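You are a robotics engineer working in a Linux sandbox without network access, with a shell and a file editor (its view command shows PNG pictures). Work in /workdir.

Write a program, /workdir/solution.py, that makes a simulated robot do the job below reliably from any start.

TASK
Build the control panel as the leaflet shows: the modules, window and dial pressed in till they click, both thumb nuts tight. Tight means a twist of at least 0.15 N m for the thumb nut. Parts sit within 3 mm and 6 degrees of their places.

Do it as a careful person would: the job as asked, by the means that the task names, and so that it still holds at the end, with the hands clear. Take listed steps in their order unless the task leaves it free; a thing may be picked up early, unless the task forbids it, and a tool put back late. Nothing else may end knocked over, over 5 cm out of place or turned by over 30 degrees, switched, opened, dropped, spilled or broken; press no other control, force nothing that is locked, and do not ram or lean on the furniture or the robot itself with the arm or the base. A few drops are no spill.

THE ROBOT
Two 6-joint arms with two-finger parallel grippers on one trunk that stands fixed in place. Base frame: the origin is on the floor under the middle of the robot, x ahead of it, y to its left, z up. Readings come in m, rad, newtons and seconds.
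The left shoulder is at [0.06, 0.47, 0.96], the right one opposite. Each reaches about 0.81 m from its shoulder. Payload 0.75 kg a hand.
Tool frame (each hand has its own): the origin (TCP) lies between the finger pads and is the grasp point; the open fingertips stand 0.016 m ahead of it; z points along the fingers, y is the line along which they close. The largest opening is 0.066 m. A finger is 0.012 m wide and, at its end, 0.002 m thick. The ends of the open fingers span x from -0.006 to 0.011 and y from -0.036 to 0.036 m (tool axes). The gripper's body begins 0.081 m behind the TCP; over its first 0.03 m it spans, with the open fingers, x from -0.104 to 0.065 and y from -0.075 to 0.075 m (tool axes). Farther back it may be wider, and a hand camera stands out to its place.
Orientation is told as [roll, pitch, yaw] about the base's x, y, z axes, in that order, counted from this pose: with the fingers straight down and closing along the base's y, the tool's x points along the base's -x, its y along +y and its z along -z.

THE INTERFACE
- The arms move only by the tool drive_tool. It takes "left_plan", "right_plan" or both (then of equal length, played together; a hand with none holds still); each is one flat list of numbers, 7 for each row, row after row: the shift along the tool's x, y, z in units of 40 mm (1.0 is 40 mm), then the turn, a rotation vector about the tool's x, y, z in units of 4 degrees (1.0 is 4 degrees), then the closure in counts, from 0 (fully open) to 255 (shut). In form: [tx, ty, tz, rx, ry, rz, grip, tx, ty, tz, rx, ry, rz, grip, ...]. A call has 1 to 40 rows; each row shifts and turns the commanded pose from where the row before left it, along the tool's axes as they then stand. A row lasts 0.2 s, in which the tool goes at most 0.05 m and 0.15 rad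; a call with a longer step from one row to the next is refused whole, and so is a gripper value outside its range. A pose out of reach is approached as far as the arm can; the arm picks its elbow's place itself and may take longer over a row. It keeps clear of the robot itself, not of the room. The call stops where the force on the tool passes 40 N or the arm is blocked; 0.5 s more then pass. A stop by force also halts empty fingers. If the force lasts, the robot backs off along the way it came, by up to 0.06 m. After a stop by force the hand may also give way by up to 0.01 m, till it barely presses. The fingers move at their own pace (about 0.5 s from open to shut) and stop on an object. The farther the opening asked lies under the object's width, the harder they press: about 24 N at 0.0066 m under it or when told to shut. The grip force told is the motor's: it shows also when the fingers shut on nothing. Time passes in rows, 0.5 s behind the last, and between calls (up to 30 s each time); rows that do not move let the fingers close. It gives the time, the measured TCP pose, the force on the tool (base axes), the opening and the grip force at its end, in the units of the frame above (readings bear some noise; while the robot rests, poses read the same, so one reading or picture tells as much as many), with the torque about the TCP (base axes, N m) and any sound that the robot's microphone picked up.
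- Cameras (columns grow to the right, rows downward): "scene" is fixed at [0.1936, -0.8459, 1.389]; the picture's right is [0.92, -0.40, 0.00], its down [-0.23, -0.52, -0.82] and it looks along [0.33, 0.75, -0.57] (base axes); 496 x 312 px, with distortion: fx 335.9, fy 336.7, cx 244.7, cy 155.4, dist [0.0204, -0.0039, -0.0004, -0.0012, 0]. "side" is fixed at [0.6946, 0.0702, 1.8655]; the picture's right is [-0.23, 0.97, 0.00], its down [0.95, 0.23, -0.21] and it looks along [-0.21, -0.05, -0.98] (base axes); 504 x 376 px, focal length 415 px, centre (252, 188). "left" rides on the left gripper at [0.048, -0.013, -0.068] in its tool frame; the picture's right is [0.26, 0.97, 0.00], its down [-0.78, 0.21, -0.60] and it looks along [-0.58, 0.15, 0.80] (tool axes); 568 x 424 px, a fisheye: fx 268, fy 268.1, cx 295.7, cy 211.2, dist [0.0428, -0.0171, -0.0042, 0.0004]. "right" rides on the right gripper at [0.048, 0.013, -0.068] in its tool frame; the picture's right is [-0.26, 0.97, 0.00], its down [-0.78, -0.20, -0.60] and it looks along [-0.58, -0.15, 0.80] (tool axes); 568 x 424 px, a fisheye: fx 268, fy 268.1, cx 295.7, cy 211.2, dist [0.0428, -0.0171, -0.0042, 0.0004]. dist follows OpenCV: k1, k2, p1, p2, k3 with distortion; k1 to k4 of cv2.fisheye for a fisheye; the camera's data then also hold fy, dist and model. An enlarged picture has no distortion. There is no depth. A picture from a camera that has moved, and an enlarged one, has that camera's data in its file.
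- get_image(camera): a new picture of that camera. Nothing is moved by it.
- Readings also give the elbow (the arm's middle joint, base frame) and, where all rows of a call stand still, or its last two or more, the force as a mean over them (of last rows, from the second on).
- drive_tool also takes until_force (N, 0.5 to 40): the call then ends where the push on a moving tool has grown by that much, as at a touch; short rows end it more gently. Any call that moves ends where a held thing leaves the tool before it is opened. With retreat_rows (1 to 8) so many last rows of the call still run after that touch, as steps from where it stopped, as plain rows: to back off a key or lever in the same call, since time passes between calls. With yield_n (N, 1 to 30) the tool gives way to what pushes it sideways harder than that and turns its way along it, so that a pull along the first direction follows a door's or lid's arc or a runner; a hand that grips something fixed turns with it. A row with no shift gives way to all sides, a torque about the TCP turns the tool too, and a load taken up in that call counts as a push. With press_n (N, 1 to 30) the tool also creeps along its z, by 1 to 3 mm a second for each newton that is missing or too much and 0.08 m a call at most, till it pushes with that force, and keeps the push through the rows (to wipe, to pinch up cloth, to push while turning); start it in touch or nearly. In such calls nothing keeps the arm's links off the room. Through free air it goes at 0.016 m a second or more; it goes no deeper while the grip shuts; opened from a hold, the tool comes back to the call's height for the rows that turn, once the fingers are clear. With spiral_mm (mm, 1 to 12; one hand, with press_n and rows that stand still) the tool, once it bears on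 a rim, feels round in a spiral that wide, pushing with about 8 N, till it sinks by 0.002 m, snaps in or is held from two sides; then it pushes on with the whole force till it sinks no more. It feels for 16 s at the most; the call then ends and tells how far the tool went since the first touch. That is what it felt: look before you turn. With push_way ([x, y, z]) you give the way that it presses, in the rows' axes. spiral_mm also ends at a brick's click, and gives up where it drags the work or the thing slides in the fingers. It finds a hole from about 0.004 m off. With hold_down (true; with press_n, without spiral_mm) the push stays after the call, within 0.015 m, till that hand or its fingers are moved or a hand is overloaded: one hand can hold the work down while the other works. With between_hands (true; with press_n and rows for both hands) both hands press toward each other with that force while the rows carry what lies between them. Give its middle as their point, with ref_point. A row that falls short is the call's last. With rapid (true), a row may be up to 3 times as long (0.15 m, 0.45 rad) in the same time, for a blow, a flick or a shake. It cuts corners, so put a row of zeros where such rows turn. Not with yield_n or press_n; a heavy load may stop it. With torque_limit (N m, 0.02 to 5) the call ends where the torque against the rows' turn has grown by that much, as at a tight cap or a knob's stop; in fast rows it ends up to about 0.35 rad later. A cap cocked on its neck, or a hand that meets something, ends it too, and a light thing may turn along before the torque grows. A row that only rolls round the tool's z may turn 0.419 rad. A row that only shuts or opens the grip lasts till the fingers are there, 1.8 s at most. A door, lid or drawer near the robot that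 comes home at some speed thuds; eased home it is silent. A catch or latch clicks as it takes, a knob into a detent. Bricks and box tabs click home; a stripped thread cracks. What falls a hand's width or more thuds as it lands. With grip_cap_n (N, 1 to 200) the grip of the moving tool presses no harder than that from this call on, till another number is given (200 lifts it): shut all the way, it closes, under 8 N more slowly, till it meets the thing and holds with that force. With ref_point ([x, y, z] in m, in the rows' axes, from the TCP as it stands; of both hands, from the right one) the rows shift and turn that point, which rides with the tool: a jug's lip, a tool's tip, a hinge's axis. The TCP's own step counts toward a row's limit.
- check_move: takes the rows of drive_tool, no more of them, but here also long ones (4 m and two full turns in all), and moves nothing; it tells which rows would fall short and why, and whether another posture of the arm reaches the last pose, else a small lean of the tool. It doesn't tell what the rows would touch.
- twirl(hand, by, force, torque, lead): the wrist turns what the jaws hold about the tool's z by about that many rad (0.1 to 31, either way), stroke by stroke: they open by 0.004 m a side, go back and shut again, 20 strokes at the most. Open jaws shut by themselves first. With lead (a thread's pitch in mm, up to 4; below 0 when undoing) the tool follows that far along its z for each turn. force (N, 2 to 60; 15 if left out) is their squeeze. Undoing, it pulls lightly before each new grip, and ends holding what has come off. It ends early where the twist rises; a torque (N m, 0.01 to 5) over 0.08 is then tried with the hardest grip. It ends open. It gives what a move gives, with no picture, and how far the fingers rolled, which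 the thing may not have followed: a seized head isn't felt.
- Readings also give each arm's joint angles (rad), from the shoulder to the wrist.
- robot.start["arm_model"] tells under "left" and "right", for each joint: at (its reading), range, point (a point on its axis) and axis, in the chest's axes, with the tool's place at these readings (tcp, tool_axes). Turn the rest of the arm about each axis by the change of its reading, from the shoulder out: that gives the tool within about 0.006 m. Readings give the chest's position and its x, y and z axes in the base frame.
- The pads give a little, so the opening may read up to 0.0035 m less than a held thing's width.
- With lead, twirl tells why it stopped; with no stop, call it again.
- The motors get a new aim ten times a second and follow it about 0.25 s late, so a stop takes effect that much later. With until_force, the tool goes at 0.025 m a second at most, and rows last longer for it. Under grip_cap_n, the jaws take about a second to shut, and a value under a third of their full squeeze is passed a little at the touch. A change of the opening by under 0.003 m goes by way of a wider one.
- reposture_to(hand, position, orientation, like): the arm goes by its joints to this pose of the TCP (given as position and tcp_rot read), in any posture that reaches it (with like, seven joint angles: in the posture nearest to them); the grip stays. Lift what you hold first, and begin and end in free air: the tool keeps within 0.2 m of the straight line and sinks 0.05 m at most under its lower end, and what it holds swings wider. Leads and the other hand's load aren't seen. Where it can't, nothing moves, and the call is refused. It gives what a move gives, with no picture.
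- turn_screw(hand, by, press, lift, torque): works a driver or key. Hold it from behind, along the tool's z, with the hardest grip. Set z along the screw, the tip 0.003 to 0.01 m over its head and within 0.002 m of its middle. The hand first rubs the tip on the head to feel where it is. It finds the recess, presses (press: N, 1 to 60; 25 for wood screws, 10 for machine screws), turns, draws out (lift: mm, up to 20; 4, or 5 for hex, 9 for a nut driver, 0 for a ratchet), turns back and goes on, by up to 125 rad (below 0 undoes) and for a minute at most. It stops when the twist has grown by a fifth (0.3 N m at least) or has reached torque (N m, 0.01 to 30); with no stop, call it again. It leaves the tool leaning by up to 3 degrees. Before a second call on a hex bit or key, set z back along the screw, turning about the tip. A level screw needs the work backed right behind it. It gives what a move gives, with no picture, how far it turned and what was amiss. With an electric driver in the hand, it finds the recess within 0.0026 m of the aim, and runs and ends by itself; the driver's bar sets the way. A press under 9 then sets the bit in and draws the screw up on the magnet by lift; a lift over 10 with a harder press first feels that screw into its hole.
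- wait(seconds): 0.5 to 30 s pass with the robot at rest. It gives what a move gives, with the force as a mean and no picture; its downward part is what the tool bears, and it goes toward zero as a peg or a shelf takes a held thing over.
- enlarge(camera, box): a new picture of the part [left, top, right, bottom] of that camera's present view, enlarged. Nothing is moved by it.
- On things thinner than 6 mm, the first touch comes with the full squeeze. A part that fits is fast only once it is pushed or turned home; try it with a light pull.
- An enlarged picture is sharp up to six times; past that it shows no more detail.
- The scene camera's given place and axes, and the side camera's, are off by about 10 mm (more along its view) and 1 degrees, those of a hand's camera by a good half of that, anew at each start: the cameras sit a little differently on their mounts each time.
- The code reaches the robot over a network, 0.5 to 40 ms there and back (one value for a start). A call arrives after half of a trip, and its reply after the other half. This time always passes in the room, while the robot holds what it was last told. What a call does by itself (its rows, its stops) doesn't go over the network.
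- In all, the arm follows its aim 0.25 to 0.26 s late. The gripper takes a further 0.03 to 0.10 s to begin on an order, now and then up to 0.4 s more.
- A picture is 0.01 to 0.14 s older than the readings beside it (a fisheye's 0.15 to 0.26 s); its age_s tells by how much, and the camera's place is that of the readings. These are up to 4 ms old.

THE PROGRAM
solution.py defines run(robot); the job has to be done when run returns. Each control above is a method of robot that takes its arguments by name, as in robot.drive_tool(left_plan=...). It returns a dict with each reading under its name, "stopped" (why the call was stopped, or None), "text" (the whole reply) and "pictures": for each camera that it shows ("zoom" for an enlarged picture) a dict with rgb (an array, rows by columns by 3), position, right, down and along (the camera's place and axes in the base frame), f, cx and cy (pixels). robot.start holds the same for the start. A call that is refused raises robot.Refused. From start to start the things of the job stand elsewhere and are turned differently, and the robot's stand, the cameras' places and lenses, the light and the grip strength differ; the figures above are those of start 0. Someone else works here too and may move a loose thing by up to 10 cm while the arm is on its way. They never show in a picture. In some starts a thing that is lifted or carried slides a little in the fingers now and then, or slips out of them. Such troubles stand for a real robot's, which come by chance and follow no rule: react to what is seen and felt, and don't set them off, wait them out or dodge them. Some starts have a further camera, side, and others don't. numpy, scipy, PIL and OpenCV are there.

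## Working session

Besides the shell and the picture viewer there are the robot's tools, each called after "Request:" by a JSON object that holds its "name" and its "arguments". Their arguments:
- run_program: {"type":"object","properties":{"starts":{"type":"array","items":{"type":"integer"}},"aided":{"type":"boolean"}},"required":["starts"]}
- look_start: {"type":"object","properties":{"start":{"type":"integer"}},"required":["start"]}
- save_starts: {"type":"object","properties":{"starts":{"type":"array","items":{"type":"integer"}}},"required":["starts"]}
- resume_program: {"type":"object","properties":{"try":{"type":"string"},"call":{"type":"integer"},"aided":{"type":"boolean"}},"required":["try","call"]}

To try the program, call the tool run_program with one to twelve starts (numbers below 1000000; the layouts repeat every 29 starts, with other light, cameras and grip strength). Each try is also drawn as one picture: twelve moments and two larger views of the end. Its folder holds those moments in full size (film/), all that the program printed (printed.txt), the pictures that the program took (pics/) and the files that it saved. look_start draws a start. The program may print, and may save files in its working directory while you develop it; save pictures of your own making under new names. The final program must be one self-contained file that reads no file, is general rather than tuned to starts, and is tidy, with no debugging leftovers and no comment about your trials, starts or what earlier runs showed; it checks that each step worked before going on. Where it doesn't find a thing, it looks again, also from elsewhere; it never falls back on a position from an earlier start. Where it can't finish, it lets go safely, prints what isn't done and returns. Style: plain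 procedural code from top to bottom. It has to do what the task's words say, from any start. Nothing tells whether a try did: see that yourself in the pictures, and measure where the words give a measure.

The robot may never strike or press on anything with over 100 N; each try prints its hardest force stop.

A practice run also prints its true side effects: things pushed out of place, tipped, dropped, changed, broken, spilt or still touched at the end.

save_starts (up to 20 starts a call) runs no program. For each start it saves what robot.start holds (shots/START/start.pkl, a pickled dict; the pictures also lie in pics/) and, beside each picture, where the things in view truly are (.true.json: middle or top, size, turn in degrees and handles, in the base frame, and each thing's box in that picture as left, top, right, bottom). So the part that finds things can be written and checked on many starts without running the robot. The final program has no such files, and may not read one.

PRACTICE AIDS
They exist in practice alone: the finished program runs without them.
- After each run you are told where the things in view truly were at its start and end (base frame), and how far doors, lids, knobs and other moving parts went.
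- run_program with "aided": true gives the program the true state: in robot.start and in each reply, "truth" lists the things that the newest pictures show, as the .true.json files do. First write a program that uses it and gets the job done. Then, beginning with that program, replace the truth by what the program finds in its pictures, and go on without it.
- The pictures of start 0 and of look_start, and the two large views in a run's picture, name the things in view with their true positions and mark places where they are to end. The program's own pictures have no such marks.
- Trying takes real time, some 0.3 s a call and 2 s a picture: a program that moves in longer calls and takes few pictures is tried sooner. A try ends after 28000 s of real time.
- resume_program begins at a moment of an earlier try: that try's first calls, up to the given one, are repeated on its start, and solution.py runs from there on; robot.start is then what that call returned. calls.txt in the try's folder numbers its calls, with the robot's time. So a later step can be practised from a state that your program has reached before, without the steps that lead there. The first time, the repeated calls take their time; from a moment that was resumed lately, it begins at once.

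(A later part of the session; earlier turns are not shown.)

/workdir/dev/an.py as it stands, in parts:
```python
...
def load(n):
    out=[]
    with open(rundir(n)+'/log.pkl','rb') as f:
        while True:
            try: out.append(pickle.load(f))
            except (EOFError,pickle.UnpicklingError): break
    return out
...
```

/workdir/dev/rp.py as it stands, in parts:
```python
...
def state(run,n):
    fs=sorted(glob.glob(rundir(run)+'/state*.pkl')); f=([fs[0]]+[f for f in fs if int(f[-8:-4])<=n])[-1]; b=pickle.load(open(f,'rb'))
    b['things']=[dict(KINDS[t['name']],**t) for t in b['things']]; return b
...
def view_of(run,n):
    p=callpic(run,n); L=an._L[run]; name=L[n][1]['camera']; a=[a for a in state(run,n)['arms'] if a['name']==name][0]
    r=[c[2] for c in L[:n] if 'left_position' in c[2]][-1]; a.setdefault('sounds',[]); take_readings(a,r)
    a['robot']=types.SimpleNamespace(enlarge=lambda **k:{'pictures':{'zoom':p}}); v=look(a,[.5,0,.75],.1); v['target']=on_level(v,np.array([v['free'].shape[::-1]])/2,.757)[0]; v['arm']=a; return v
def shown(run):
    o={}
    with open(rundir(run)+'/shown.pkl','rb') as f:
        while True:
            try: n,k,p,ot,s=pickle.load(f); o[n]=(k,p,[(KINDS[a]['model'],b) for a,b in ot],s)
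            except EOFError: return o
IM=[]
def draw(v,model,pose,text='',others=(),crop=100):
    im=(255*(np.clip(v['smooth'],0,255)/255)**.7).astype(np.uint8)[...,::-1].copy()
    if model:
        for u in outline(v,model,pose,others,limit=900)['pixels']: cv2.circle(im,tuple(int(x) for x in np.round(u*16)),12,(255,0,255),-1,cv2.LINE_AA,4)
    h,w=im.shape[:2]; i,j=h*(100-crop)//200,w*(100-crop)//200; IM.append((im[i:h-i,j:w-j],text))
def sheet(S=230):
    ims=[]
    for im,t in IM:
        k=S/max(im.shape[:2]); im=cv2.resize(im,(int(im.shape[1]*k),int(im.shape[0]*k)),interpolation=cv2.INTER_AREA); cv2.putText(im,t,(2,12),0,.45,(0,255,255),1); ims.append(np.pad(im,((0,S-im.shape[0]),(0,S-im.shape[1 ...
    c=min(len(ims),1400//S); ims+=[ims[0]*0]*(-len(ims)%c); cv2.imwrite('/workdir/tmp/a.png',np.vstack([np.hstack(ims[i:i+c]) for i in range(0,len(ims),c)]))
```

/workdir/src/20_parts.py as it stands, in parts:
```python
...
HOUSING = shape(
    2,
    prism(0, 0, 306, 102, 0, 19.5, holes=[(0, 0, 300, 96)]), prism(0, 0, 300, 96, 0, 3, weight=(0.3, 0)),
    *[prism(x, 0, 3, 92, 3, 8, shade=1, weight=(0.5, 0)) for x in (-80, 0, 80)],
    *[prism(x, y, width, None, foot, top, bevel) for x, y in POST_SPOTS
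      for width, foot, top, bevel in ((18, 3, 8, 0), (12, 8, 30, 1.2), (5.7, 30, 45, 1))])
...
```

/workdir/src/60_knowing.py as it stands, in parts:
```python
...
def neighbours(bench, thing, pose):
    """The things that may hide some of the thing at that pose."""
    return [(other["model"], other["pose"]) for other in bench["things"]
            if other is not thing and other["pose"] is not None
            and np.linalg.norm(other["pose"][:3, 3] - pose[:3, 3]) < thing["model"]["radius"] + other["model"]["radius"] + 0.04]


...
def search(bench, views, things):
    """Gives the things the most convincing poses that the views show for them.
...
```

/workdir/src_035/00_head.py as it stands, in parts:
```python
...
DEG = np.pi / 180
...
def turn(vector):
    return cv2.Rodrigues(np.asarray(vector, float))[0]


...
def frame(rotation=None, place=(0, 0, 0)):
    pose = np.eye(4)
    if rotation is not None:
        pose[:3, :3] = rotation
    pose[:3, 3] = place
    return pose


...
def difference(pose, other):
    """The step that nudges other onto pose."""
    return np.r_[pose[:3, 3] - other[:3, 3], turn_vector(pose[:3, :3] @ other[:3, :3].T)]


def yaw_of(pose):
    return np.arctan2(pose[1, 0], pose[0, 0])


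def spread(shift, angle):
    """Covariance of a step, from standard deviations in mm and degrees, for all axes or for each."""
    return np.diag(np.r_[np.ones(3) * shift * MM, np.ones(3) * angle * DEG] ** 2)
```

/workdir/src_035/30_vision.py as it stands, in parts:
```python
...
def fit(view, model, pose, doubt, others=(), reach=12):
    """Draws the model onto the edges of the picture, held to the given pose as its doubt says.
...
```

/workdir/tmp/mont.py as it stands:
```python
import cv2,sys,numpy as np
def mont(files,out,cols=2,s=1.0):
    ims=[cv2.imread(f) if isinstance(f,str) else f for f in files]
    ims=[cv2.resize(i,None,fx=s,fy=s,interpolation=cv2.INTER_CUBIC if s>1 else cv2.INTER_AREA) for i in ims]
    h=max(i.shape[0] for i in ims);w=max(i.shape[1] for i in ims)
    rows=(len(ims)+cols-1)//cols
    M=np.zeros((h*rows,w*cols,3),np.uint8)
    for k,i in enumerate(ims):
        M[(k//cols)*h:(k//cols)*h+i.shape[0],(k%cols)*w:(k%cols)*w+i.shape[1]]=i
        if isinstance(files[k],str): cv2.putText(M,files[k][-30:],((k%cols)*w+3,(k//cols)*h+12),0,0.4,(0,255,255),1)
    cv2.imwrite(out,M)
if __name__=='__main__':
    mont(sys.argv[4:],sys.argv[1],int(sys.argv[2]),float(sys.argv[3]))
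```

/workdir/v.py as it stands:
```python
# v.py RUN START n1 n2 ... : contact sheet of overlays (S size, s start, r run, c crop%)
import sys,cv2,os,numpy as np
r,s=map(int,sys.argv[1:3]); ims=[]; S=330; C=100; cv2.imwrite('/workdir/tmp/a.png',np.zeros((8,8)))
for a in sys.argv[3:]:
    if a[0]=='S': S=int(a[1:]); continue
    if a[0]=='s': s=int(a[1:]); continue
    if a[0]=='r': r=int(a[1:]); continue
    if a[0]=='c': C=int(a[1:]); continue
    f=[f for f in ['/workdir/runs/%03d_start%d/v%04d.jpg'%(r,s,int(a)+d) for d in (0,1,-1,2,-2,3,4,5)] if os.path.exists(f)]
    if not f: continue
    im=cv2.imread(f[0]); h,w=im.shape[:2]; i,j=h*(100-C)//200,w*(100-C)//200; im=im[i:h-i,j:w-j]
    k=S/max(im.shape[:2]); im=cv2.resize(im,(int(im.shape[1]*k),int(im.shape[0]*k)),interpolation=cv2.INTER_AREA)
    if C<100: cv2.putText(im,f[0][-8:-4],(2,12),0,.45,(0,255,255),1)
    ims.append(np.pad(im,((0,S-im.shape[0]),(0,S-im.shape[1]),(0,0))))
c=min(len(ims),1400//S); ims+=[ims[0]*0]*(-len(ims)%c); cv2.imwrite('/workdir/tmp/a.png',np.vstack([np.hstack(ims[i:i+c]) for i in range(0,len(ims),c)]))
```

```bash
cd /workdir; cat src/45_planning.py
```

```text
# ---------------------------------------------------------------- room to move

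CELL = 1.5 * MM
MAP_CORNER = np.array([0.1, -0.9])
MAP_SPOTS = MAP_CORNER + CELL * np.moveaxis(np.mgrid[:600, :1200], 0, -1)
PAD = np.array([3, 0, 12.5]) * MM
# Corners of a finger in the tool's frame, y counted from its pad: at its tip, then farther back.
FINGER = np.array([[-1.06, 0, 14.85], [9.0, 0, 14.85], [8.8, 2.1, 14.85], [-1.06, 2.1, 14.85],
                   [-13.5, 3.4, -20], [16, 3.4, -20], [15.7, 17.6, -20], [-13.5, 17.6, -20]]) * MM
FINGER_SKIN = np.array([point for ring in np.linspace(FINGER[:4], 1.5 * FINGER[4:] - 0.5 * FINGER[:4], 17) for k in range(4)
                        for point in np.linspace(ring[k], ring[k - 1], 2 + int(np.abs(ring[k] - ring[k - 1]).max() / 0.0045))[1:]])
KNUCKLE = np.array([[-13.5, 3.4, -20], [16, 3.4, -20], [19, 14, -26], [19, 45, -26], [27, 45, -42],
                    [27, 12, -42], [-26, 7, -55], [22, 7, -55], [-20, 45, -55]]) * MM
PALM = np.array([(x, y, z) for x, z in ((-104, -81), (-110, -111), (-40, -81), (65, -81), (75, -111))
                 for y in (-75, -45, -15, 15, 45, 75)] + [(60, -15, -62), (60, 15, -62)]) * MM


def pivoted(vector):
    """A turn about the point between the pads, in the tool's frame."""
    return frame(turn(vector), PAD - turn(vector) @ PAD)


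def on_finger(points, side, gap):
    return (points + gap / 2 * Y) * [1, side, 1]


def hand_points(gap):
    """Points on the outside of the hand, in the tool's frame."""
    return np.vstack([on_finger(FINGER_SKIN, -1, gap), on_finger(FINGER_SKIN, 1, gap), PALM])


def cells(points):
    index = np.round((points[..., :2] - MAP_CORNER) / CELL).astype(int).clip(0, np.array(MAP_SPOTS.shape[:2]) - 1)
    return index[..., 0], index[..., 1]


def stamp(heights, model, pose):
    """Raises a map of heights by a model."""
    rows, columns = cells(carry(pose, model["corners"]))
    box = np.s_[rows.min():rows.max() + 1, columns.min():columns.max() + 1]
    tops = top_heights(model, pose, MAP_SPOTS[box].reshape(-1, 2))
    heights[box] = np.maximum(heights[box], tops.reshape(heights[box].shape))


def height_map(bench, without=()):
    """The heights of the bench and of all that is known to lie on it, apart from the given things."""
    heights = bench["fixtures"].copy()
    for thing in bench["things"]:
        if thing["pose"] is not None and not any(thing is other for other in without):
            stamp(heights, thing["model"], thing["pose"])
    return heights


def widened(heights, margin):
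    size = 2 * round(margin * MM / CELL) + 1
    return cv2.dilate(heights, cv2.getStructuringElement(cv2.MORPH_ELLIPSE, (size, size)))


def danger_zones(heights):
    """Maps to keep above, each with the cost of a millimetre below it."""
    return [(heights, 2.0), (widened(heights, 3), 0.35), (widened(heights, 7.5), 0.08)]


def crowding(zones, tool, gap):
    """The cost of the hand's nearness to other things."""
    points = carry(tool, hand_points(gap))
    points[-len(PALM):, 2] -= 5 * MM
    index = cells(points)
    return sum(cost * np.clip((heights[index] - points[:, 2]).max() / MM, 0, 6 + 10 * cost) for heights, cost in zones)


# ---------------------------------------------------------------- planning grips and stopovers

STOPOVER_COST = 2.5
HOPELESS = 1e3


def strain(arm, tools, shifts=np.zeros(3)):
    """The cost of holding the tool at each of these poses, moved by the shifts."""
    side, along = tools[..., :3, 0], tools[..., :3, 2]
    wrist = tools[..., :3, 3] - TOOL_LENGTH * along - arm["shoulder"] + shifts
    span = np.hypot(wrist[..., 0], wrist[..., 1])
    length = np.hypot(span, wrist[..., 2])
    rise, crook = np.arctan2(wrist[..., 2], span), np.arccos(np.minimum(length / ARM_LENGTH, 1))
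    forearm = wrist * (np.cos(rise - crook) / span)[..., None]
    forearm[..., 2] = np.sin(rise - crook)
    bend = np.arccos((forearm * along).sum(-1).clip(-1, 1)) / DEG
    roll = np.abs(np.arctan2((forearm * tools[..., :3, 1]).sum(-1), -(forearm * side).sum(-1))) / DEG
    lean = np.arccos((-along[..., 2]).clip(-1, 1)) / DEG
    excess = ((length - 0.574) / 0.012, (0.26 - span) / 0.025, (18 - (rise + crook) / DEG) / 3, (35 - bend) / 10,
              (bend - 105) / 7, (roll - 135) / 10, np.minimum(0.19 - wrist[..., 0], -0.02 - wrist[..., 2]) / 0.015,
              (0.16 - np.linalg.norm(from_rack(arm, tools, shifts), axis=-1)) / 0.01)
    return (lean / 25) ** 2 + (roll / 220) ** 2 + sum(np.maximum(e, 0) ** 4 for e in excess)


def grips_of(thing):
    """All ways to grip a thing: the tool's poses in its frame, and the widths and drawbacks."""
    tools, details = [], []
    for middle, yaws, width, drawback in thing["pinches"]:
        for yaw in yaws:
            for pitch in np.arange(-180, 180, 10 if len(yaws) > 2 else 5):
                rotation = turn(Z * yaw * DEG) @ turn(Y * pitch * DEG) @ TOOL_DOWN
                tools.append(frame(rotation, np.array(middle) * MM - rotation @ PAD))
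                details.append((width * MM, drawback))
    return np.array(tools), *np.transpose(details)


def stopovers(bench, thing, heights):
    """Where the thing could be put down: for each of some poses, the shifts that give room, and their costs."""
    model, station = thing["model"], bench["station"]
    large = model["radius"] > 0.1
    x, y = np.mgrid[-0.4:0.41:0.03, -0.2:0.09:0.03].reshape(2, -1)
    spots = np.vstack([carry(station, np.c_[x, y, 0 * x]), thing["origin"][:3, 3]])
    floor, heights = bench["fixtures"] if large else ground(station, MAP_SPOTS), heights.copy()
    for pose in bench["lane"]:
        stamp(heights, LANE, pose)
    free = (heights < floor + MM) & (heights < station[2, 3] + 0.012) & (large | (floor > station[2, 3] - MM))
    room = cv2.distanceTransform(free.astype(np.uint8), cv2.DIST_L2, 3) * CELL
    upright = thing["origin"][2, 2] > 0.7
    result = []
    for up in [Z] if upright else [Z, X, -X, Y, -Y][:5 if thing["folds"] == 1 else 4 if thing["folds"] else 2]:
        for yaw in np.arange(0, 1 if up[2] and len(thing["alike"]) >= 24 else 360, 15) * DEG + yaw_of(thing["origin"]):
            pose = resting(model, turn(Z * yaw) @ upward(up), np.zeros(2), 0)
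            low, high = model["corners"][[0, -1]]
            body = np.stack(np.meshgrid(*map(np.linspace, low, high, (model["size"] / 0.009).astype(int) + 2)), -1)
            index = cells(spots[:, None] + carry(pose, body.reshape(-1, 3)))
            margins = room[index].min(1)
            shifts = np.c_[spots[:, :2], floor[index].max(1)]
            costs = ((0.008 if large else 0.016) / (margins + 1e-4)) ** 2
            costs += 3 * (floor[index] < station[2, 3] - MM).mean(1) + 2 * (model["size"] @ np.abs(up) > 0.04)
            if (costs < 4).any():
                result.append((pose, shifts[costs < 4], costs[costs < 4]))
    return result


def opening(width, play):
    return min(width + 2 * play * MM, FULL_GAP)


def seating_costs(arm, thing, goals, grips, widths, zones):
    """For each grip the cost of bringing the thing to the handiest of the goals, and which one that is."""
    tools = goals[:, None] @ grips
    costs = 1.5 * strain(arm, tools)
    for i, j in np.argwhere(costs < 15):
        costs[i, j] += crowding(zones, shifted(tools[i, j], 2.5 * MM * Z), opening(widths[j], 2))
        if ENTRY[thing["name"]] < 5:
            costs[i, j] += 2 * crowding(zones[:1], shifted(tools[i, j], 0.5 * MM * Z), widths[j])
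    return np.where(costs < 15, costs, HOPELESS).min(0), costs.argmin(0)


def plan_route(bench, thing, goals):
    """The cheapest way to get the thing to a goal, by way of stopovers where one grip can't do it.

    Gives the first grip, and the stopovers with what it costs to go on from each.
    """
    arms, heights = bench["arms"], height_map(bench, [thing])
    zones = danger_zones(heights)
    grips, widths, drawbacks = grips_of(thing)
    some_goals = goals if len(goals) < 24 else goals[:1]
    onward = np.array([seating_costs(arm, thing, some_goals, grips, widths, zones)[0] for arm in arms]) + drawbacks
    stops = []
    for pose, shifts, costs in stopovers(bench, thing, heights):
        tools = pose @ grips
        usable = np.flatnonzero((tools[:, 2, :3] @ PALM.T).min(1) + tools[:, 2, 3] > 3 * MM)
        holding = np.array([strain(arm, tools[usable], shifts[:, None]) for arm in arms])
        if len(usable):
            stops.append({"pose": pose, "shifts": shifts, "costs": costs, "usable": usable, "holding": holding})
    for _ in range(4):
        for stop in stops:
            usable, holding = stop["usable"], stop["holding"]
            stop["onward"] = (holding + onward[:, None, usable]).min((0, 2)) + stop["costs"] + STOPOVER_COST
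            through = (holding + stop["onward"][:, None]).min(1) + drawbacks[usable]
            onward[:, usable] = np.minimum(onward[:, usable], through)
    return best_grip(bench, thing, onward, danger_zones(height_map(bench)) if is_large(thing) else zones), stops


def best_grip(bench, thing, onward, zones):
    """The cheapest grip on the thing as it lies. Where need be the hand is canted, and the thing gives way."""
    grips, widths, _ = grips_of(thing)
    cants = np.arange(-30, 31, 7.5)
    tools = thing["pose"] @ grips[:, None] @ np.array([pivoted(X * cant * DEG) for cant in cants])
    costs = np.array([strain(arm, tools) for arm in bench["arms"]]) + onward[..., None] + np.abs(cants) / 5
    best = {"cost": HOPELESS}
    for k, i, j in np.transpose(np.unravel_index(np.argsort(costs, axis=None)[:1500], costs.shape)):
        if costs[k, i, j] > best["cost"]:
            break
        failures = sum(np.exp(-np.sum((tools[i, j, :3, :3] - tried) ** 2) / 0.3) for tried in thing["failed"])
        for play, drawback in ((8, 0), (4.5, 0.5)):
            gap = opening(widths[i], play)
            for rise in (0, 2):
                tool = shifted(tools[i, j], rise * MM * Z)
                cost = costs[k, i, j] + 2 * failures + drawback + rise / 3 + crowding(zones, tool, gap)
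                if cost < best["cost"]:
                    best = {"cost": cost, "arm": bench["arms"][k], "reach": inverse(thing["pose"]) @ tool,
                            "grip": grips[i], "width": widths[i], "gap": gap}
    return best


def best_stopover(bench, hold):
    """The cheapest stopover for the thing in the hand: its cost and the thing's pose there."""
    thing, options = hold["thing"], []
    for stop in hold["stops"]:
        poses = stop["pose"] @ thing["alike"]
        costs = strain(hold["arm"], poses @ hold["grip"], stop["shifts"][:, None]) + stop["onward"][:, None]
        options += [(costs[i, j], shifted(poses[j], stop["shifts"][i])) for i, j in enumerate(costs.argmin(1))]
    zones, gap = danger_zones(height_map(bench, [thing])), opening(hold["width"], 5)
    options = [(cost + crowding(zones, pose @ hold["grip"], gap), pose)
               for cost, pose in sorted(options, key=lambda o: o[0])[:300]]
    return min(options, key=lambda o: o[0], default=(HOPELESS, thing["origin"]))
```

```bash
cd /workdir; cat > tmp/u5.py <<'E'
import glob,re,sys
sys.path.insert(0,'dev')
import an, numpy as np
R={}
for d in sorted(glob.glob('runs/03[256]_*')):
    run=(int(d[5:8]),int(d.split('start')[1])); step=None; w=None; cur=None
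    for l in open(d+'/notes.txt'):
        m=re.search(r'STEP (\d+) (relay|coding plug|\w+)',l)
        if m: step=(m[1],m[2])
        m=re.search(r'(\d+)\s+gap (\S+) (\S+)',l)
        if m and step[1] in('relay','coding plug'):
            cur=[0]; R.setdefault((step,m[3]),[]).append(cur)
            if run[0]==36 and run[1] in (83,87):
                L=an.load(run); n=int(m[1]); print(run,m[3],[[round(1e3*c[2][a+'_finger_gap'],1) for c in L[n:n+7] if 'left_position' in c[2]] for a in('left','right') if abs(L[n][2][a+'_finger_gap']*1e3-float(m[2]))<.01])
        if re.search(r' try (relay|coding)',l): cur[0]+=1
for k in sorted(R): print(k,[c[0] for c in R[k] if c[0]])
E
python3 tmp/u5.py
```

```text
(36, 83) 12.00 [[10.6, 10.6, 10.6, 10.6, 10.6]]
(36, 83) 18.00 [[16.9, 16.9, 16.9, 16.9]]
(36, 83) 20.00 [[18.9, 18.9, 18.9, 19.0]]
(36, 83) 20.00 [[18.7, 18.7, 18.7, 18.7]]
(36, 83) 15.00 [[15.2, 15.1, 15.1, 14.9, 14.9]]
(36, 83) 15.00 [[13.7, 13.7, 13.7, 13.7, 13.7]]
(36, 83) 15.00 [[13.6, 13.6, 13.6, 13.6, 13.6]]
(36, 83) 20.00 [[18.7, 18.7, 18.7, 18.7]]
(36, 87) 18.00 [[15.7, 15.7, 15.7, 15.7, 15.7]]
(36, 87) 18.00 [[16.0, 16.0, 16.0, 16.0]]
(36, 87) 12.00 [[16.2, 16.3, 16.3, 10.4]]
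(36, 87) 6.00 [[4.7, 4.7, 4.7, 4.7, 4.6, 4.7, 4.7]]
(36, 87) 6.00 [[4.7, 4.6, 4.6, 4.6, 5.0, 4.8, 4.8]]
(36, 87) 20.00 [[19.0, 19.0, 19.0, 19.0]]
(36, 87) 20.00 [[18.6, 18.6, 18.6, 18.6]]
(('4', 'coding plug'), '12.00') [1, 1, 1, 1, 1, 1]
(('4', 'coding plug'), '18.00') [1, 1, 1, 1, 1, 1, 1, 1, 1, 1, 1, 1, 1, 1, 1, 1, 1, 1, 1, 1, 1, 1, 1, 1, 1, 1, 1, 1, 1, 1]
(('4', 'coding plug'), '6.00') []
(('5', 'relay'), '15.00') [1, 1, 4, 1, 1, 1]
(('5', 'relay'), '20.00') [3, 1, 1, 1, 1, 12, 1, 1, 1, 1, 1, 1, 1, 1, 1, 12, 1, 1, 1, 1, 1, 1, 1]
(('5', 'relay'), '6.00') []
(('6', 'relay'), '15.00') [1, 1]
(('6', 'relay'), '20.00') [1, 1, 1, 1, 1, 3, 1, 1, 1, 1, 1, 1, 1, 1, 1, 1, 1, 1, 1, 1, 1, 1, 1, 1, 1, 1, 1, 1, 1, 1, 1, 1]
(('6', 'relay'), '6.00') []
```

```bash
cd /workdir; cat > tmp/u5.py <<'E'
import glob,re,sys
sys.path.insert(0,'dev')
import an, numpy as np
R=[]
for d in sorted(glob.glob('runs/03[256]_*')):
    run=(int(d[5:8]),int(d.split('start')[1])); step=None; L=an.load(run)
    for l in open(d+'/notes.txt'):
        m=re.search(r'STEP (\d+) (relay|coding plug|\w+)',l)
        if m: step=(m[1],m[2])
        m=re.search(r'(\d+)\s+gap (\S+) (\S+)',l)
        if m and step[1] in('relay','coding plug') and float(m[3])>10:
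            n=int(m[1]); a=[a for a in('left','right') if abs(L[n][2][a+'_finger_gap']*1e3-float(m[2]))<.01][0]
            g=[c[2][a+'_finger_gap']*1e3 for c in L if 'left_position' in c[2]]
            R.append((float(m[2])-float(m[3]),g[0]-66,min(g),L[n][2][a+'_grip_force'],float(m[3])))
R=np.array(R); R=R[(R[:,0]>-1.6)&(R[:,0]<-.3)]
print(R.mean(0),R.std(0)); print(np.corrcoef(R.T)[0])
for cols in ([1],[2],[1,3],[2,3]):
    A=np.c_[R[:,cols],np.ones(len(R))]; w=np.linalg.lstsq(A,R[:,0],rcond=None)[0]; e=R[:,0]-A@w; print(cols,np.round(w,3).tolist(),e.std(),e.min(),e.max())
E
python3 tmp/u5.py; cat src/40_arms.py
```

```text
[-1.086 -0.024  2.605 30.399 17.622] [0.184 0.17  4.442 3.555 2.874]
[ 1.    -0.122 -0.017 -0.296  0.028]
[1] [-0.131, -1.09] 0.1823127970782598 -0.34973431174089176 0.476543522267207
[2] [-0.001, -1.085] 0.1836485037378791 -0.3153239363690874 0.48474556884041387
[1, 3] [-0.134, -0.015, -0.624] 0.17397211497401127 -0.3190685255400014 0.5223405175996043
[2, 3] [-0.002, -0.016, -0.602] 0.175123810265291 -0.3149994659195554 0.5271894503958867


# ---------------------------------------------------------------- the arms

JOINTS = [0, 1, 3, 4, 5, 6]
TOOL_DOWN = np.diag([-1.0, 1.0, -1.0])
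TOOL_LENGTH = 0.2
ARM_LENGTH = 0.606
HAND_RADIUS = 0.135
FULL_GAP = 0.066
STIFFNESS = np.array([70, 220, 200, 50, 60, 20])
# How far a joint's command has to lead it to turn it backward, and forward; and how that grows with the reach.
LAG = np.array([[-4.8, -7, -18, -2.5, -3, -4], [5, 6, -2.5, 1.5, 0.8, 4.5]]) * 1e-3
LAG_BY_REACH = np.array([[0, -59, 0, 0, 0, 0], [0, -29, 0, 0, 0, 0]]) * 1e-3


def chain(arm, angles):
    """The tool's pose at these joint angles, and its derivative by them."""
    pose, axes, points = np.eye(4), [], []
    for axis, point, angle in zip(arm["axes"], arm["points"], angles - arm["at"]):
        axes.append(pose[:3, :3] @ axis)
        points.append(carry(pose, point))
        rotation = turn(axis * angle)
        pose = pose @ frame(rotation, point - rotation @ point)
    pose = pose @ arm["tool"]
    return pose, np.hstack([np.cross(axes, pose[:3, 3] - points), axes]).T


def solve(arm, pose, angles):
    """The joint angles near the given ones that bring the tool to the pose."""
    for _ in range(8):
        reached, slope = chain(arm, angles)
        step = np.linalg.solve(slope.T @ slope + 1e-6 * np.eye(6), slope.T @ difference(pose, reached))
        angles = angles + step / max(1, np.abs(step).max() / 0.4)
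        if np.abs(step).max() < 2e-3:
            break
    return angles


def take_readings(arm, reply):
    name = arm["name"]
    rotation = Rotation.from_euler("xyz", reply[name + "_tcp_rot"]).as_matrix() @ TOOL_DOWN
    arm["read"] = frame(rotation, reply[name + "_position"])
    arm["angles"] = solve(arm, arm["read"], np.array(reply[name + "_joint angles"])[JOINTS])
    arm["gap"] = reply[name + "_finger_gap"]
    arm["sounds"] += re.findall("snap|pop", str(reply.get("heard")))


def make_arm(robot, name):
    model = robot.start["arm_model"][name]
    chest = frame(np.transpose(robot.start["chest axes"]), robot.start["chest position"])
    arm = {"robot": robot, "name": name, "grip": 0, "lag": np.zeros(6), "in step": False, "sounds": [],
           "errors": np.zeros(12), "white": np.full(3, 4.8), "rack": frame(None, 9 * X),
           "at": np.array(model["at"])[JOINTS], "points": carry(chest, np.array(model["point"])[JOINTS]),
           "axes": unit(np.array(model["axis"])[JOINTS] @ chest[:3, :3].T),
           "tool": chest @ frame(turn(turn_vector(np.transpose(model["tool_axes"]))), model["tcp"])}
    arm["shoulder"] = arm["points"][1]
    take_readings(arm, robot.start)
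    arm["lens"] = robot.start["pictures"][name]
    arm["mount"] = inverse(arm["read"]) @ picture_pose(arm["lens"])
    return arm


def tool_pose(arm):
    """Where the tool truly is, allowing for the joints' zero errors."""
    return chain(arm, arm["angles"] + arm["errors"][:6])[0]


def drive(arm, aims, rest=0, **options):
    """Commands the joint angles in aims one row each, then rests for so many rows."""
    last, plan = chain(arm, arm["angles"] + arm["lag"])[0], []
    for angles in aims:
        pose = chain(arm, angles)[0]
        step = inverse(last) @ pose
        shift, vector = step[:3, 3], turn_vector(step[:3, :3])
        count = int(max(np.linalg.norm(shift) / 0.049, np.linalg.norm(vector) / (0.44 if "rapid" in options else 0.148))) + 1
        for k in range(count):
            plan += [*(turn(-vector * k / count) @ shift / count / 0.04), *(vector / count / (4 * DEG)), arm["grip"]]
        last = pose
    plan += [0, 0, 0, 0, 0, 0, arm["grip"]] * rest
    aim = aims[-1] if len(aims) else arm["angles"] + arm["lag"]
    for first in range(0, len(plan), 280):
        rows = [float(number) for number in plan[first:first + 280]]
        reply = arm["robot"].drive_tool(**{arm["name"] + "_plan": rows}, **options)
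        take_readings(arm, reply)
        arm["lag"] = aim - arm["angles"]
        if reply["stopped"]:
            arm["lag"], arm["in step"] = np.zeros(6), False
            raise RuntimeError(reply["stopped"])
        if "out of reach" in reply["text"]:
            arm["lag"], arm["in step"] = np.clip(arm["lag"], *(LAG + 0.5 * LAG_BY_REACH)), False
            raise RuntimeError(f"the {arm['name']} arm falls short")
    return reply


def get_in_step(arm):
    """Commands outright the pose that the rows should add up to, since their sum drifts and a stop cuts it short."""
    aim = arm["angles"] + arm["lag"]
    pose = chain(arm, aim)[0]
    with suppress(arm["robot"].Refused):
        take_readings(arm, arm["robot"].reposture_to(
            hand=arm["name"], position=pose[:3, 3].tolist(), like=np.insert(aim, 2, 0).tolist(),
            orientation=Rotation.from_matrix(pose[:3, :3] @ TOOL_DOWN).as_euler("xyz").tolist()))
        arm["lag"], arm["in step"] = aim - arm["angles"], True


def toward_shoulder(arm, point):
    return unit((arm["shoulder"] - point) * [1, 1, 0])


def lean_and_twist(arm, pose):
    """The tool's lean from the upright, and its roll from having the camera toward the shoulder."""
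    axis = np.cross(-Z, pose[:3, 2])
    lean = unit(axis) * np.arctan2(np.linalg.norm(axis), -pose[2, 2])
    side = turn(-lean) @ pose[:3, 0]
    inward = arm["shoulder"] - carry(pose, -TOOL_LENGTH * Z)
    return lean, np.arctan2(inward[0] * side[1] - inward[1] * side[0], inward[:2] @ side[:2])


def posed(arm, place, lean, twist):
    leaning = turn(lean)
    inward = arm["shoulder"] - place - TOOL_LENGTH * leaning[:, 2]
    return frame(leaning @ turn(Z * (np.arctan2(-inward[1], -inward[0]) + twist)) @ TOOL_DOWN, place)


def from_rack(arm, tools, shifts=0.0):
    """The level way from the rack beside the bench to the body of the hand."""
    body = carry(inverse(arm["rack"]), tools[..., :3, 3] - 0.11 * tools[..., :3, 2] + shifts)
    return np.minimum(body[..., :2], -1e-6) @ arm["rack"][:3, :2].T


def between(arm, start, end, pace=1.0):
    """The poses of a straight move, one for each row, bent where it would overstretch the arm or near the rack."""
    ends = [np.hstack([pose[:3, 3], *lean_and_twist(arm, pose)]) for pose in (start, end)]
    change = ends[1] - ends[0]
    angle = max(np.linalg.norm(change[3:]), np.linalg.norm(difference(end, start)[3:]))
    count = int(max(np.linalg.norm(change[:3]) / 0.04, angle / 0.13) / pace) + 1
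    for state in np.linspace(*ends, count + 1)[1:]:
        pose = posed(arm, state[:3], state[3:6], state[6])
        away = from_rack(arm, pose)
        pose = shifted(pose, unit(away) * max(0, HAND_RADIUS - np.linalg.norm(away)))
        wrist = carry(pose, -TOOL_LENGTH * Z) - arm["shoulder"]
        yield shifted(pose, unit(wrist) * min(0, ARM_LENGTH - 0.007 - np.linalg.norm(wrist)))


def play_of(arm, pose):
    return LAG + LAG_BY_REACH * np.linalg.norm((carry(pose, -0.15 * Z) - arm["shoulder"])[:2])


def push(arm, targets, rest=0, **options):
    """Leads the tool through (pose, force) pairs, one a row.

    Each joint's command leads it by enough to overcome its friction, and to press with the force by its softness.
    """
    angles, before, lag, aims = arm["angles"] + arm["errors"][:6], arm["angles"], arm["lag"], []
    for pose, force in targets:
        angles = solve(arm, pose, angles)
        aim = angles - arm["errors"][:6] + force @ chain(arm, angles)[1][:3] / STIFFNESS
        before, lag = aim, np.clip(lag + 8 * (aim - before), *play_of(arm, pose))
        aims.append(aim + lag)
    return drive(arm, aims, rest, **options)


def move(arm, *poses, pace=1.0, rest=0):
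    """Takes the tool along straight lines through the poses."""
    if not arm["in step"]:
        get_in_step(arm)
    legs = zip((tool_pose(arm), *poses), poses)
    push(arm, [(pose, np.zeros(3)) for start, end in legs for pose in between(arm, start, end, pace)], rest)


def steer(arm, shift, yaw):
    """Shifts and turns the tool a little. The arm only sinks; the wrist, which has the least friction, does the rest."""
    tool, slope = chain(arm, arm["angles"] + arm["errors"][:6])
    along = tool[:3, 2]
    swing = np.cross(along, shift - Z * (shift @ along) / along[2]) / TOOL_LENGTH
    swing += along * (yaw - swing[2]) * along[2]
    drive(arm, [arm["angles"] + arm["lag"] + np.linalg.solve(slope, np.r_[shift, swing])])


def set_gap(arm, gap):
    """Sets the opening that the next rows ask for."""
    arm["grip"] = float(np.clip(255 * (1 - gap / FULL_GAP), 0, 255))
```

```bash
cd /workdir; python3 v.py 36 122 S345 90 131 138 144 168 178 186 191 194 197 200 215; grep -c "hold" /dev/null; for d in runs/03[2456]_*; do echo -n "$(basename $d): "; grep -E "STEP (0|14) " $d/notes.txt | awk '{printf "%s.%s ", $3, $(NF-4)}'; echo; done | awk 'NF>5'
```

```text
0
032_start58: 0.0 0.1 0.2 14.0 14.1 
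032_start59: 0.0 0.1 0.2 0.3 0.4 0.5 0.6 14.0 14.1 
032_start62: 0.0 0.1 0.2 0.3 14.0 14.1 
032_start68: 0.0 0.1 14.0 14.1 14.2 14.3 
032_start72: 0.0 0.1 0.2 14.0 14.1 14.2 
032_start74: 0.0 0.1 14.0 14.1 14.2 
032_start75: 0.0 0.1 14.0 14.1 14.2 14.3 14.4 14.5 14.6 14.7 14.8 14.9 14.10 14.11 
034_start103: 0.0 0.1 14.0 14.1 14.2 
034_start107: 0.0 0.1 0.2 14.0 14.1 
034_start115: 0.0 0.1 14.0 14.1 14.2 
034_start58: 0.0 0.1 0.2 14.0 14.1 
034_start62: 0.0 0.1 0.2 14.0 14.1 
034_start72: 0.0 0.1 0.2 0.3 0.4 14.0 14.1 14.2 
034_start89: 0.0 0.1 0.2 14.0 14.1 
035_start125: 0.0 0.1 0.2 0.3 14.0 14.1 
035_start134: 0.0 0.1 14.0 14.1 14.2 14.3 
035_start138: 0.0 0.1 0.2 0.3 14.0 14.1 [ WARN:0@0.011] global loadsave.cpp:1063 imwrite_ Unsupported depth image for selected encoder is fallbacked to CV_8U.
```

View /workdir/tmp/a.png

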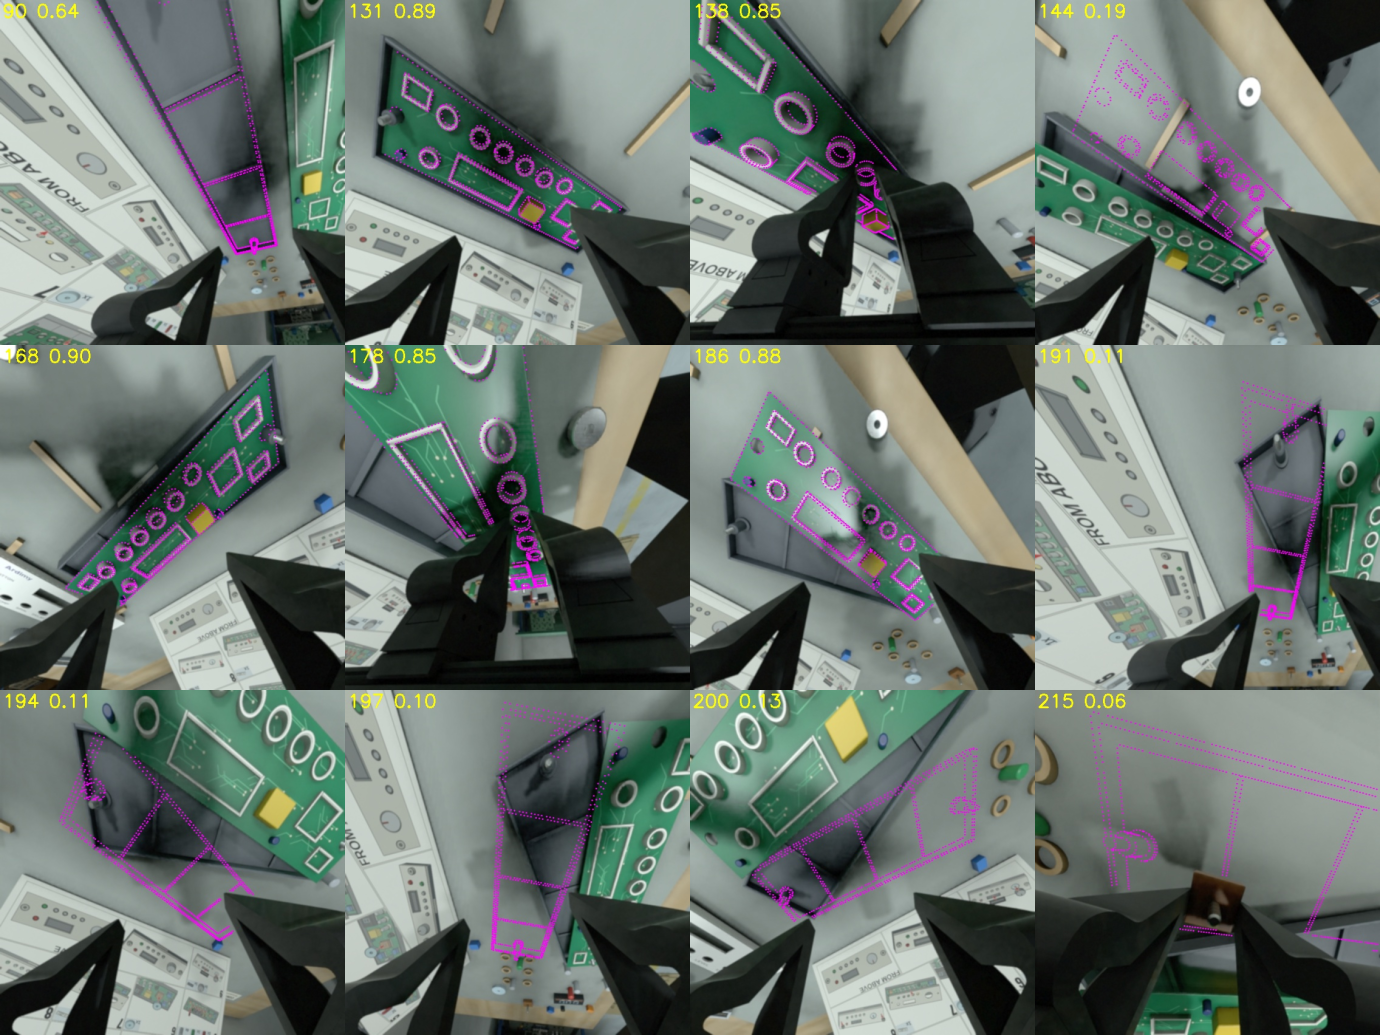

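```bash
cd /workdir; cat > tmp/u6.py <<'E'
import sys; sys.path.insert(0,'dev')
from rp import *
import re
R={}
for d in sorted(glob.glob('runs/03[456]_*')):
    run=(int(d[5:8]),int(d.split('start')[1])); S=shown(run); z0=state(run,100)['station'][2,3]; P={}
    for l in open(d+'/notes.txt'):
        m=re.match(r'(\d+)\s+panel ([\d.]+)',l)
        if m: P.setdefault(int(m[1]),[]).append(float(m[2]))
    for n,sh in P.items():
        k,p,ot,s=S[n]
        if s<.55: continue
        dz=(p[2,3]-z0)*1e3-{'housing':0,'circuit board':8,'fascia':20}[k[0]]
        R.setdefault((k[0],len(sh)),[]).append((dz,s,np.arccos(p[2,2])/DEG))
        if abs(dz)>3.5 or (len(sh)>1 and sh[1]<sh[0]-.02): print(run,n,k[0],sh,'%.1f'%dz)
for k in sorted(R): print(k,len(R[k]),np.percentile(np.array(R[k])*[1,100,1],[0,1,10,50,90,99,100],axis=0).T)
E
python3 tmp/u6.py; grep -h "seated? \[[^]]*\]$" runs/03[456]_*/notes.txt | awk '{$1="";print}' | tr -d '[]' | awk '{printf "%s/%s/%s ", $4,$5,$6}'
```

```text
(35, 125) 88 housing [0.7, 0.71] -5.0
(35, 138) 94 housing [0.65, 0.62] -6.6
(36, 122) 90 housing [0.65, 0.64] -5.4
(36, 83) 428 circuit board [0.46, 0.63] 16.1
(36, 83) 443 circuit board [0.71, 0.7] 17.1
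('circuit board', 1) 434 [[-2.6 -1.7 -0.9 -0.   0.7  1.4  1.6]
 [75.3 76.8 81.5 86.8 90.9 93.6 94.5]
 [ 0.   0.   0.1  0.2  0.3  0.5  0.6]]
('circuit board', 2) 4 [[-0.1 -0.1 -0.1  8.1 16.8 17.1 17.1]
 [63.  63.3 65.2 70.9 73.2 73.9 74. ]
 [ 0.1  0.1  0.2  0.6  1.1  1.2  1.2]]
('fascia', 1) 261 [[-2.5 -1.6 -0.2  0.7  1.7  2.3  2.7]
 [82.3 84.5 91.2 96.8 99.  99.6 99.8]
 [ 0.   0.   0.1  0.2  0.3  0.5  0.6]]
('housing', 1) 21 [[-2.  -1.9 -1.3 -0.3  0.9  1.2  1.3]
 [75.3 75.7 77.2 80.  83.4 84.2 84.2]
 [ 0.1  0.1  0.1  0.2  0.4  0.4  0.4]]
('housing', 2) 15 [[-6.6 -6.4 -5.2 -1.4  0.2  0.7  0.7]
 [60.8 60.9 61.5 64.2 71.5 72.7 72.9]
 [ 0.   0.   0.1  0.3  0.5  0.6  0.6]]
3.4/0.2/0.3 -0./0.1/0. 0.6/-0.3/0.1 -0.3/-0.5/0.1 -0.9/-0.3/0.2 -0.1/-0.3/0. 2.6/0.9/0.3 0.8/0.8/-0.1 -0.1/-0.5/0.3 0.2/-0.3/0. -0.4/-0.2/-0.2 0.5/0./-0.1 0.7/-0./0.2 -0.4/0.1/-0. 9.6/10.3/-2.8 0.1/0.3/-0.1 -0.6/0.1/-0.1 2.8/0./0. 0.9/-0./0.2 0.6/0.1/0.4 -0.5/-0.1/-0.1 0.2/-0.2/0.3 0.5/0.5/0.1 0.1/-0.3/0.3 0.5/-0.2/-0. 1.9/0./0.4 0.3/-0.2/0.1 0.8/-0.1/0.4 0.2/0.7/0.3 0.6/-0.2/0.2 -0.4/-0.3/-0. 0.4/-0.4/0.2 -0.1/-0.3/-0.1 4.7/-0.1/0.8 0.5/-0.3/0.4 0.7/-0.2/0.3 1.1/0./0.4 0.5/0.5/0.1 -0.2/-0.1/0.4 0.1/0.8/0.1 0.1/-0.1/0.2 -0.5/0./-0.1 0.2/0.1/0.2 -0./-0./-0.1 5.5/-0.5/-0. 0.8/-0.4/0.4 0.1/0.2/0.1 -1.1/0.1/0.2 -0.1/0.1/-0.2 -0.1/-0.1/0.3 0.4/-0.2/-0.2 1.7/-0./0.2 5.9/-0./0. -0.2/-0.2/0.2 0.1/-0.5/0.2 0.5/0.1/-0.1 0./-0.3/0.2 
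```

```bash
cd /workdir; cat src/50_looking.py | sed -n 28,200p; grep -n "seek(" src/*.py
```

```text
def look(arm, points, margin=0.0):
    """An enlarged picture of the points, and of margin metres round them, ready for fitting."""
    lens = arm["lens"]
    mount = camera_mount(arm, arm["errors"])
    seen = carry(inverse(tool_pose(arm) @ mount), np.atleast_2d(points))
    angle = np.arctan2(np.linalg.norm(seen[:, :2], axis=1), seen[:, 2])[:, None].clip(0, 1.2)
    radius = lens["f"] * angle * np.polyval([*lens["dist"][::-1], 1], angle ** 2)
    pixels = [lens["cx"], lens["cy"]] + radius * unit(seen[:, :2])
    border = lens["f"] * np.arctan(margin / np.linalg.norm(seen, axis=1, keepdims=True))
    height, width = lens["rgb"].shape[:2]
    low = np.clip((pixels - border).min(0), [50, 0], [width - 110, height - 80])
    high = np.clip((pixels + border).max(0), low + 80, [width - 30, height])
    picture = arm["robot"].enlarge(camera=arm["name"], box=[float(v) for v in (*low, *high)])["pictures"]["zoom"]
    view = dict(make_view(picture, tool_pose(arm) @ mount), target=np.atleast_2d(points).mean(0), white=arm["white"])
    covered = np.zeros(view["free"].shape, np.uint8)
    for side in (-1, 1):
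        for piece in (FINGER, KNUCKLE):
            corners = project(view, carry(inverse(mount), on_finger(piece, side, arm["gap"])))
            cv2.fillConvexPoly(covered, cv2.convexHull(corners.clip(-2e4, 2e4).astype(np.int32)), 1)
    view["free"] = cv2.distanceTransform(1 - covered, cv2.DIST_L2, 3) > 2 + 0.006 * view["f"]
    return view


def stretch(arm, poses):
    """How far the wrist lies from the shoulder."""
    return np.linalg.norm(poses[..., :3, 3] - TOOL_LENGTH * poses[..., :3, 2] - arm["shoulder"], axis=-1)


def viewpoint(arm, target, distance, twist=0.0, lean=-12.0, roll=0.0, slant=20.0):
    """A pose in reach from which the camera sees the target, slant degrees off the fingers' direction.

    The tool leans outward by lean degrees, or by more where the target is too far for that.
    """
    eye = camera_mount(arm, arm["errors"])[:3, 3]
    spot = eye + distance * (np.cos(slant * DEG) * Z - np.sin(slant * DEG) * unit(eye * [1, 1, 0]))
    outward = unit((target - arm["shoulder"]) * [1, 1, 0])
    for lean in np.arange(lean, 60, 2):
        leaning = (lean * np.cross(-Z, outward) + roll * outward) * DEG
        pose = posed(arm, target, leaning, twist * DEG)
        pose = shifted(pose, target - carry(pose, spot))
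        if stretch(arm, pose) < REACH - 0.015:
            break
    return pose


def park(arm):
    """Takes the arm up and aside, clear of the other one."""
    pose = tool_pose(arm)
    wrist = carry(pose, -TOOL_LENGTH * Z) - arm["shoulder"]
    raised = unit(wrist * [1, 1, 0]) * min(np.linalg.norm(wrist[:2]), 0.53) + max(wrist[2], 0.13) * Z
    home = posed(arm, arm["shoulder"] + [0.28, 0, 0.02], np.zeros(3), 0.0)
    if np.linalg.norm(difference(home, pose)[:3]) > 0.04:
        move(arm, shifted(pose, raised - wrist), home)


# ---------------------------------------------------------------- calibration

BENCH_GUESS = 0.75
# Views of the board: distance, twist, lean, roll, slant.
CALIBRATION_VIEWS = [(0.24, 0, -10, 0, 20), (0.22, 35, 5, 8, 20), (0.20, 80, -5, 18, 22), (0.21, 135, 22, 0, 18),
                     (0.18, 45, 22, -14, 12), (0.21, -25, -12, -16, 22), (0.20, -85, 12, 0, 20)]


def green_patch(view):
    """Poses at which the largest green patch of the picture could be the board."""
    red, green, blue = np.log(view["smooth"] + 6).transpose(2, 0, 1)
    lit = green > np.median(green)
    patch = (green - red > np.median((green - red)[lit]) + 0.2) & (green - blue > np.median((green - blue)[lit]) + 0.1)
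    labels, count = ndimage.label(ndimage.binary_closing(ndimage.binary_opening(patch), iterations=4))
    if not count:
        return []
    pixels = np.argwhere(labels == 1 + np.argmax(np.bincount(labels.ravel())[1:]))[:, ::-1]
    middle, sides, angle = cv2.minAreaRect(on_level(view, pixels, BENCH_GUESS + 0.01)[:, :2].astype(np.float32))
    yaw = angle * DEG + (np.pi / 2 if sides[1] > sides[0] else 0)
    eye = view["pose"][:3, 3]
    return [frame(turn(Z * (yaw + half)), eye + scale * ([*middle, BENCH_GUESS + 0.01] - eye))
            for scale in (1, 0.296 / max(*sides, 0.15)) for half in (0, np.pi)]


def calibrate(arms, sightings, board):
    """The joints' zero errors, the cameras' mounting errors and the board's pose that explain the sightings."""
    scale = np.r_[np.tile(np.r_[np.array([2, 1, 1, 3, 3, 3]) * DEG, [6 * MM] * 3, [0.7 * DEG] * 3], len(arms)),
                  [50 * MM] * 3, 2 * DEG, 2 * DEG, 20 * DEG]
    level = frame(turn(Z * yaw_of(board)), board[:3, 3])

    def misfits(x):
        x = x * scale
        result = []
        for k, angles, seen, weights in sightings:
            errors = x[12 * k:12 * k + 12]
            camera = camera_mount(arms[k], errors)
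            if angles is not None:
                camera = inverse(nudged(level, x[-6:])) @ chain(arms[k], angles + errors[:6])[0] @ camera
            misfit = weights @ difference(camera @ seen, np.eye(4))
            result.append(misfit / (1 + misfit @ misfit / 25) ** 0.25)
        return np.r_[np.concatenate(result), x / scale]

    start = np.r_[np.concatenate([arm["errors"] for arm in arms]), difference(board, level)]
    x = least_squares(misfits, start / scale, max_nfev=8).x * scale
    for k, arm in enumerate(arms):
        arm["errors"] = x[12 * k:12 * k + 12]
    return nudged(level, x[-6:])


def sighting(view, found, noise):
    """A fitted pose in the camera's frame, and weights for its misfit in the thing's own axes."""
    axes = np.kron(np.eye(2), found["pose"][:3, :3])
    doubt = np.linalg.inv(axes.T @ found["information"] @ axes + np.eye(6)) + noise
    return inverse(view["pose"]) @ found["pose"], np.linalg.cholesky(np.linalg.inv(doubt)).T


def sight_fingers(arm, views):
    """Sightings of the fingers in (view, gap) pairs, at the one place that suits all the views best."""
    pairs = [(dict(view, pose=arm["mount"], free=np.ones_like(view["free"]), maps={}), finger_shape(gap)) for view, gap in views]
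    guesses = [seek(*pair, np.eye(4), shift, 0, tilt=0.7)["pose"] for pair in pairs for shift in (8, 16)]
    fits = max(([fit(*pair, guess, spread(2, 0.5), reach=6) for pair in pairs] for guess in guesses),
               key=lambda fits: sum(found["share"] for found in fits))
    note(" fingers", np.array([10 * found["share"] for found in fits]))
    return [sighting(view, found, spread(0.15, 0.1)) for (view, _), found in zip(pairs, fits) if found["share"] > 0.7]


def find_board(arm):
    for aside in (0.0, 0.2, -0.2):
        target = np.array([0.45, aside, BENCH_GUESS])
        move(arm, viewpoint(arm, target, 0.34, twist=np.sign(arm["shoulder"][1]) * 45), rest=2)
        guesses = green_patch(look(arm, target, 0.4))
        if guesses:
            view = look(arm, carry(guesses[0], BOARD["corners"]), 0.03)
            found = max((seek(view, BOARD, guess, 25, 4) for guess in guesses), key=lambda f: f["share"])
            if found["share"] > 0.55:
                return found["pose"]
    raise RuntimeError("the circuit board isn't found")


def calibrate_arms(arms):
    """Each hand looks at the board and at its own fingers from several sides. Gives the board's pose."""
    sightings = []
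    for arm in arms[::-1]:
        park(arm)
    for k, arm in enumerate(arms):
        park(arms[1 - k])
        side = np.sign(arm["shoulder"][1])
        expected = find_board(arm)
        board = board if k else expected
        good, views = 0, []
        for n, (distance, twist, lean, roll, slant) in enumerate(CALIBRATION_VIEWS):
            arm["grip"] = 90 * (n % 2)
            target = expected[:3, 3] + side * 0.05 * Y
            move(arm, viewpoint(arm, target, distance, side * twist, lean, side * roll, slant), rest=2)
            view = look(arm, [target, carry(tool_pose(arm), np.array([-0.06, 0, 0.12]))], 0.12)
            views.append((view, arm["gap"]))
            found = seek(view, BOARD, expected, *((20, 3) if good < 3 else (8, 0)))
            if found["share"] > 0.55:
                sightings.append((k, arm["angles"], *sighting(view, found, spread(0.5, 0.13))))
                expected = board = calibrate(arms, sightings, board)
                good += 1
        fingers = sight_fingers(arm, views)
        if good < 4 or not fingers:
            raise LookupError(f"the {arm['name']} hand doesn't see the circuit board and its fingers well enough")
        sightings += [(k, None, *seen) for seen in fingers]
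        board = calibrate(arms, sightings, board)
    return board
src/30_vision.py:148:def seek(view, model, pose, shift, angle, others=(), tilt=2.0):
src/50_looking.py:142:    guesses = [seek(*pair, np.eye(4), shift, 0, tilt=0.7)["pose"] for pair in pairs for shift in (8, 16)]
src/50_looking.py:156:            found = max((seek(view, BOARD, guess, 25, 4) for guess in guesses), key=lambda f: f["share"])
src/50_looking.py:179:            found = seek(view, BOARD, expected, *((20, 3) if good < 3 else (8, 0)))
src/60_knowing.py:289:        found = seek(view, top["model"], level, shift, angle, others, 0.3)
```

```bash
cd /workdir; cat > tmp/u7.py <<'E'
import sys; sys.path.insert(0,'dev')
from rp import *
import re
for run,n in (((35,125),88),((35,138),94),((36,122),90)):
    b=state(run,n); S=shown(run); v=view_of(run,n); H=b['things'][0]; z0=b['station'][2,3]
    print(run,(H['pose'][2,3]-z0)*1e3, difference(S[n][1],H['pose'])/U)
    ot=neighbours(b,H,H['pose'])
    lev=frame(turn(Z*yaw_of(H['pose'])),[*H['pose'][:2,3],z0])
    f=fit(v,HOUSING,lev,spread([3,3,.1],[.3,.3,1]),ot); print(f['share'],difference(f['pose'],lev)/U)
    draw(v,HOUSING,S[n][1],'old',ot,crop=75); draw(v,HOUSING,f['pose'],'new',ot,crop=75)
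IM[:]=IM[2:]
sheet(690)
E
python3 tmp/u7.py
```

```text
(35, 125) -1.0559329681854024 [ 1.5  0.3 -4.  -0.6  0.6 -0.1]
0.7279703000492314 [-0.1  0.7 -0.1  0.1  0.   0.1]
(35, 138) -1.8640179346133268 [ 2.   2.2 -4.7 -0.2 -0.4  0.3]
0.6052516711733104 [ 0.3 -0.5 -0.1 -0.4  0.  -0.1]
(36, 122) -1.3525216383348804 [ 1.8  4.2 -4.   0.6  0.7  0.2]
0.648102080284162 [-0.3  0.9 -0.  -0.4  0.1 -0.1]
```

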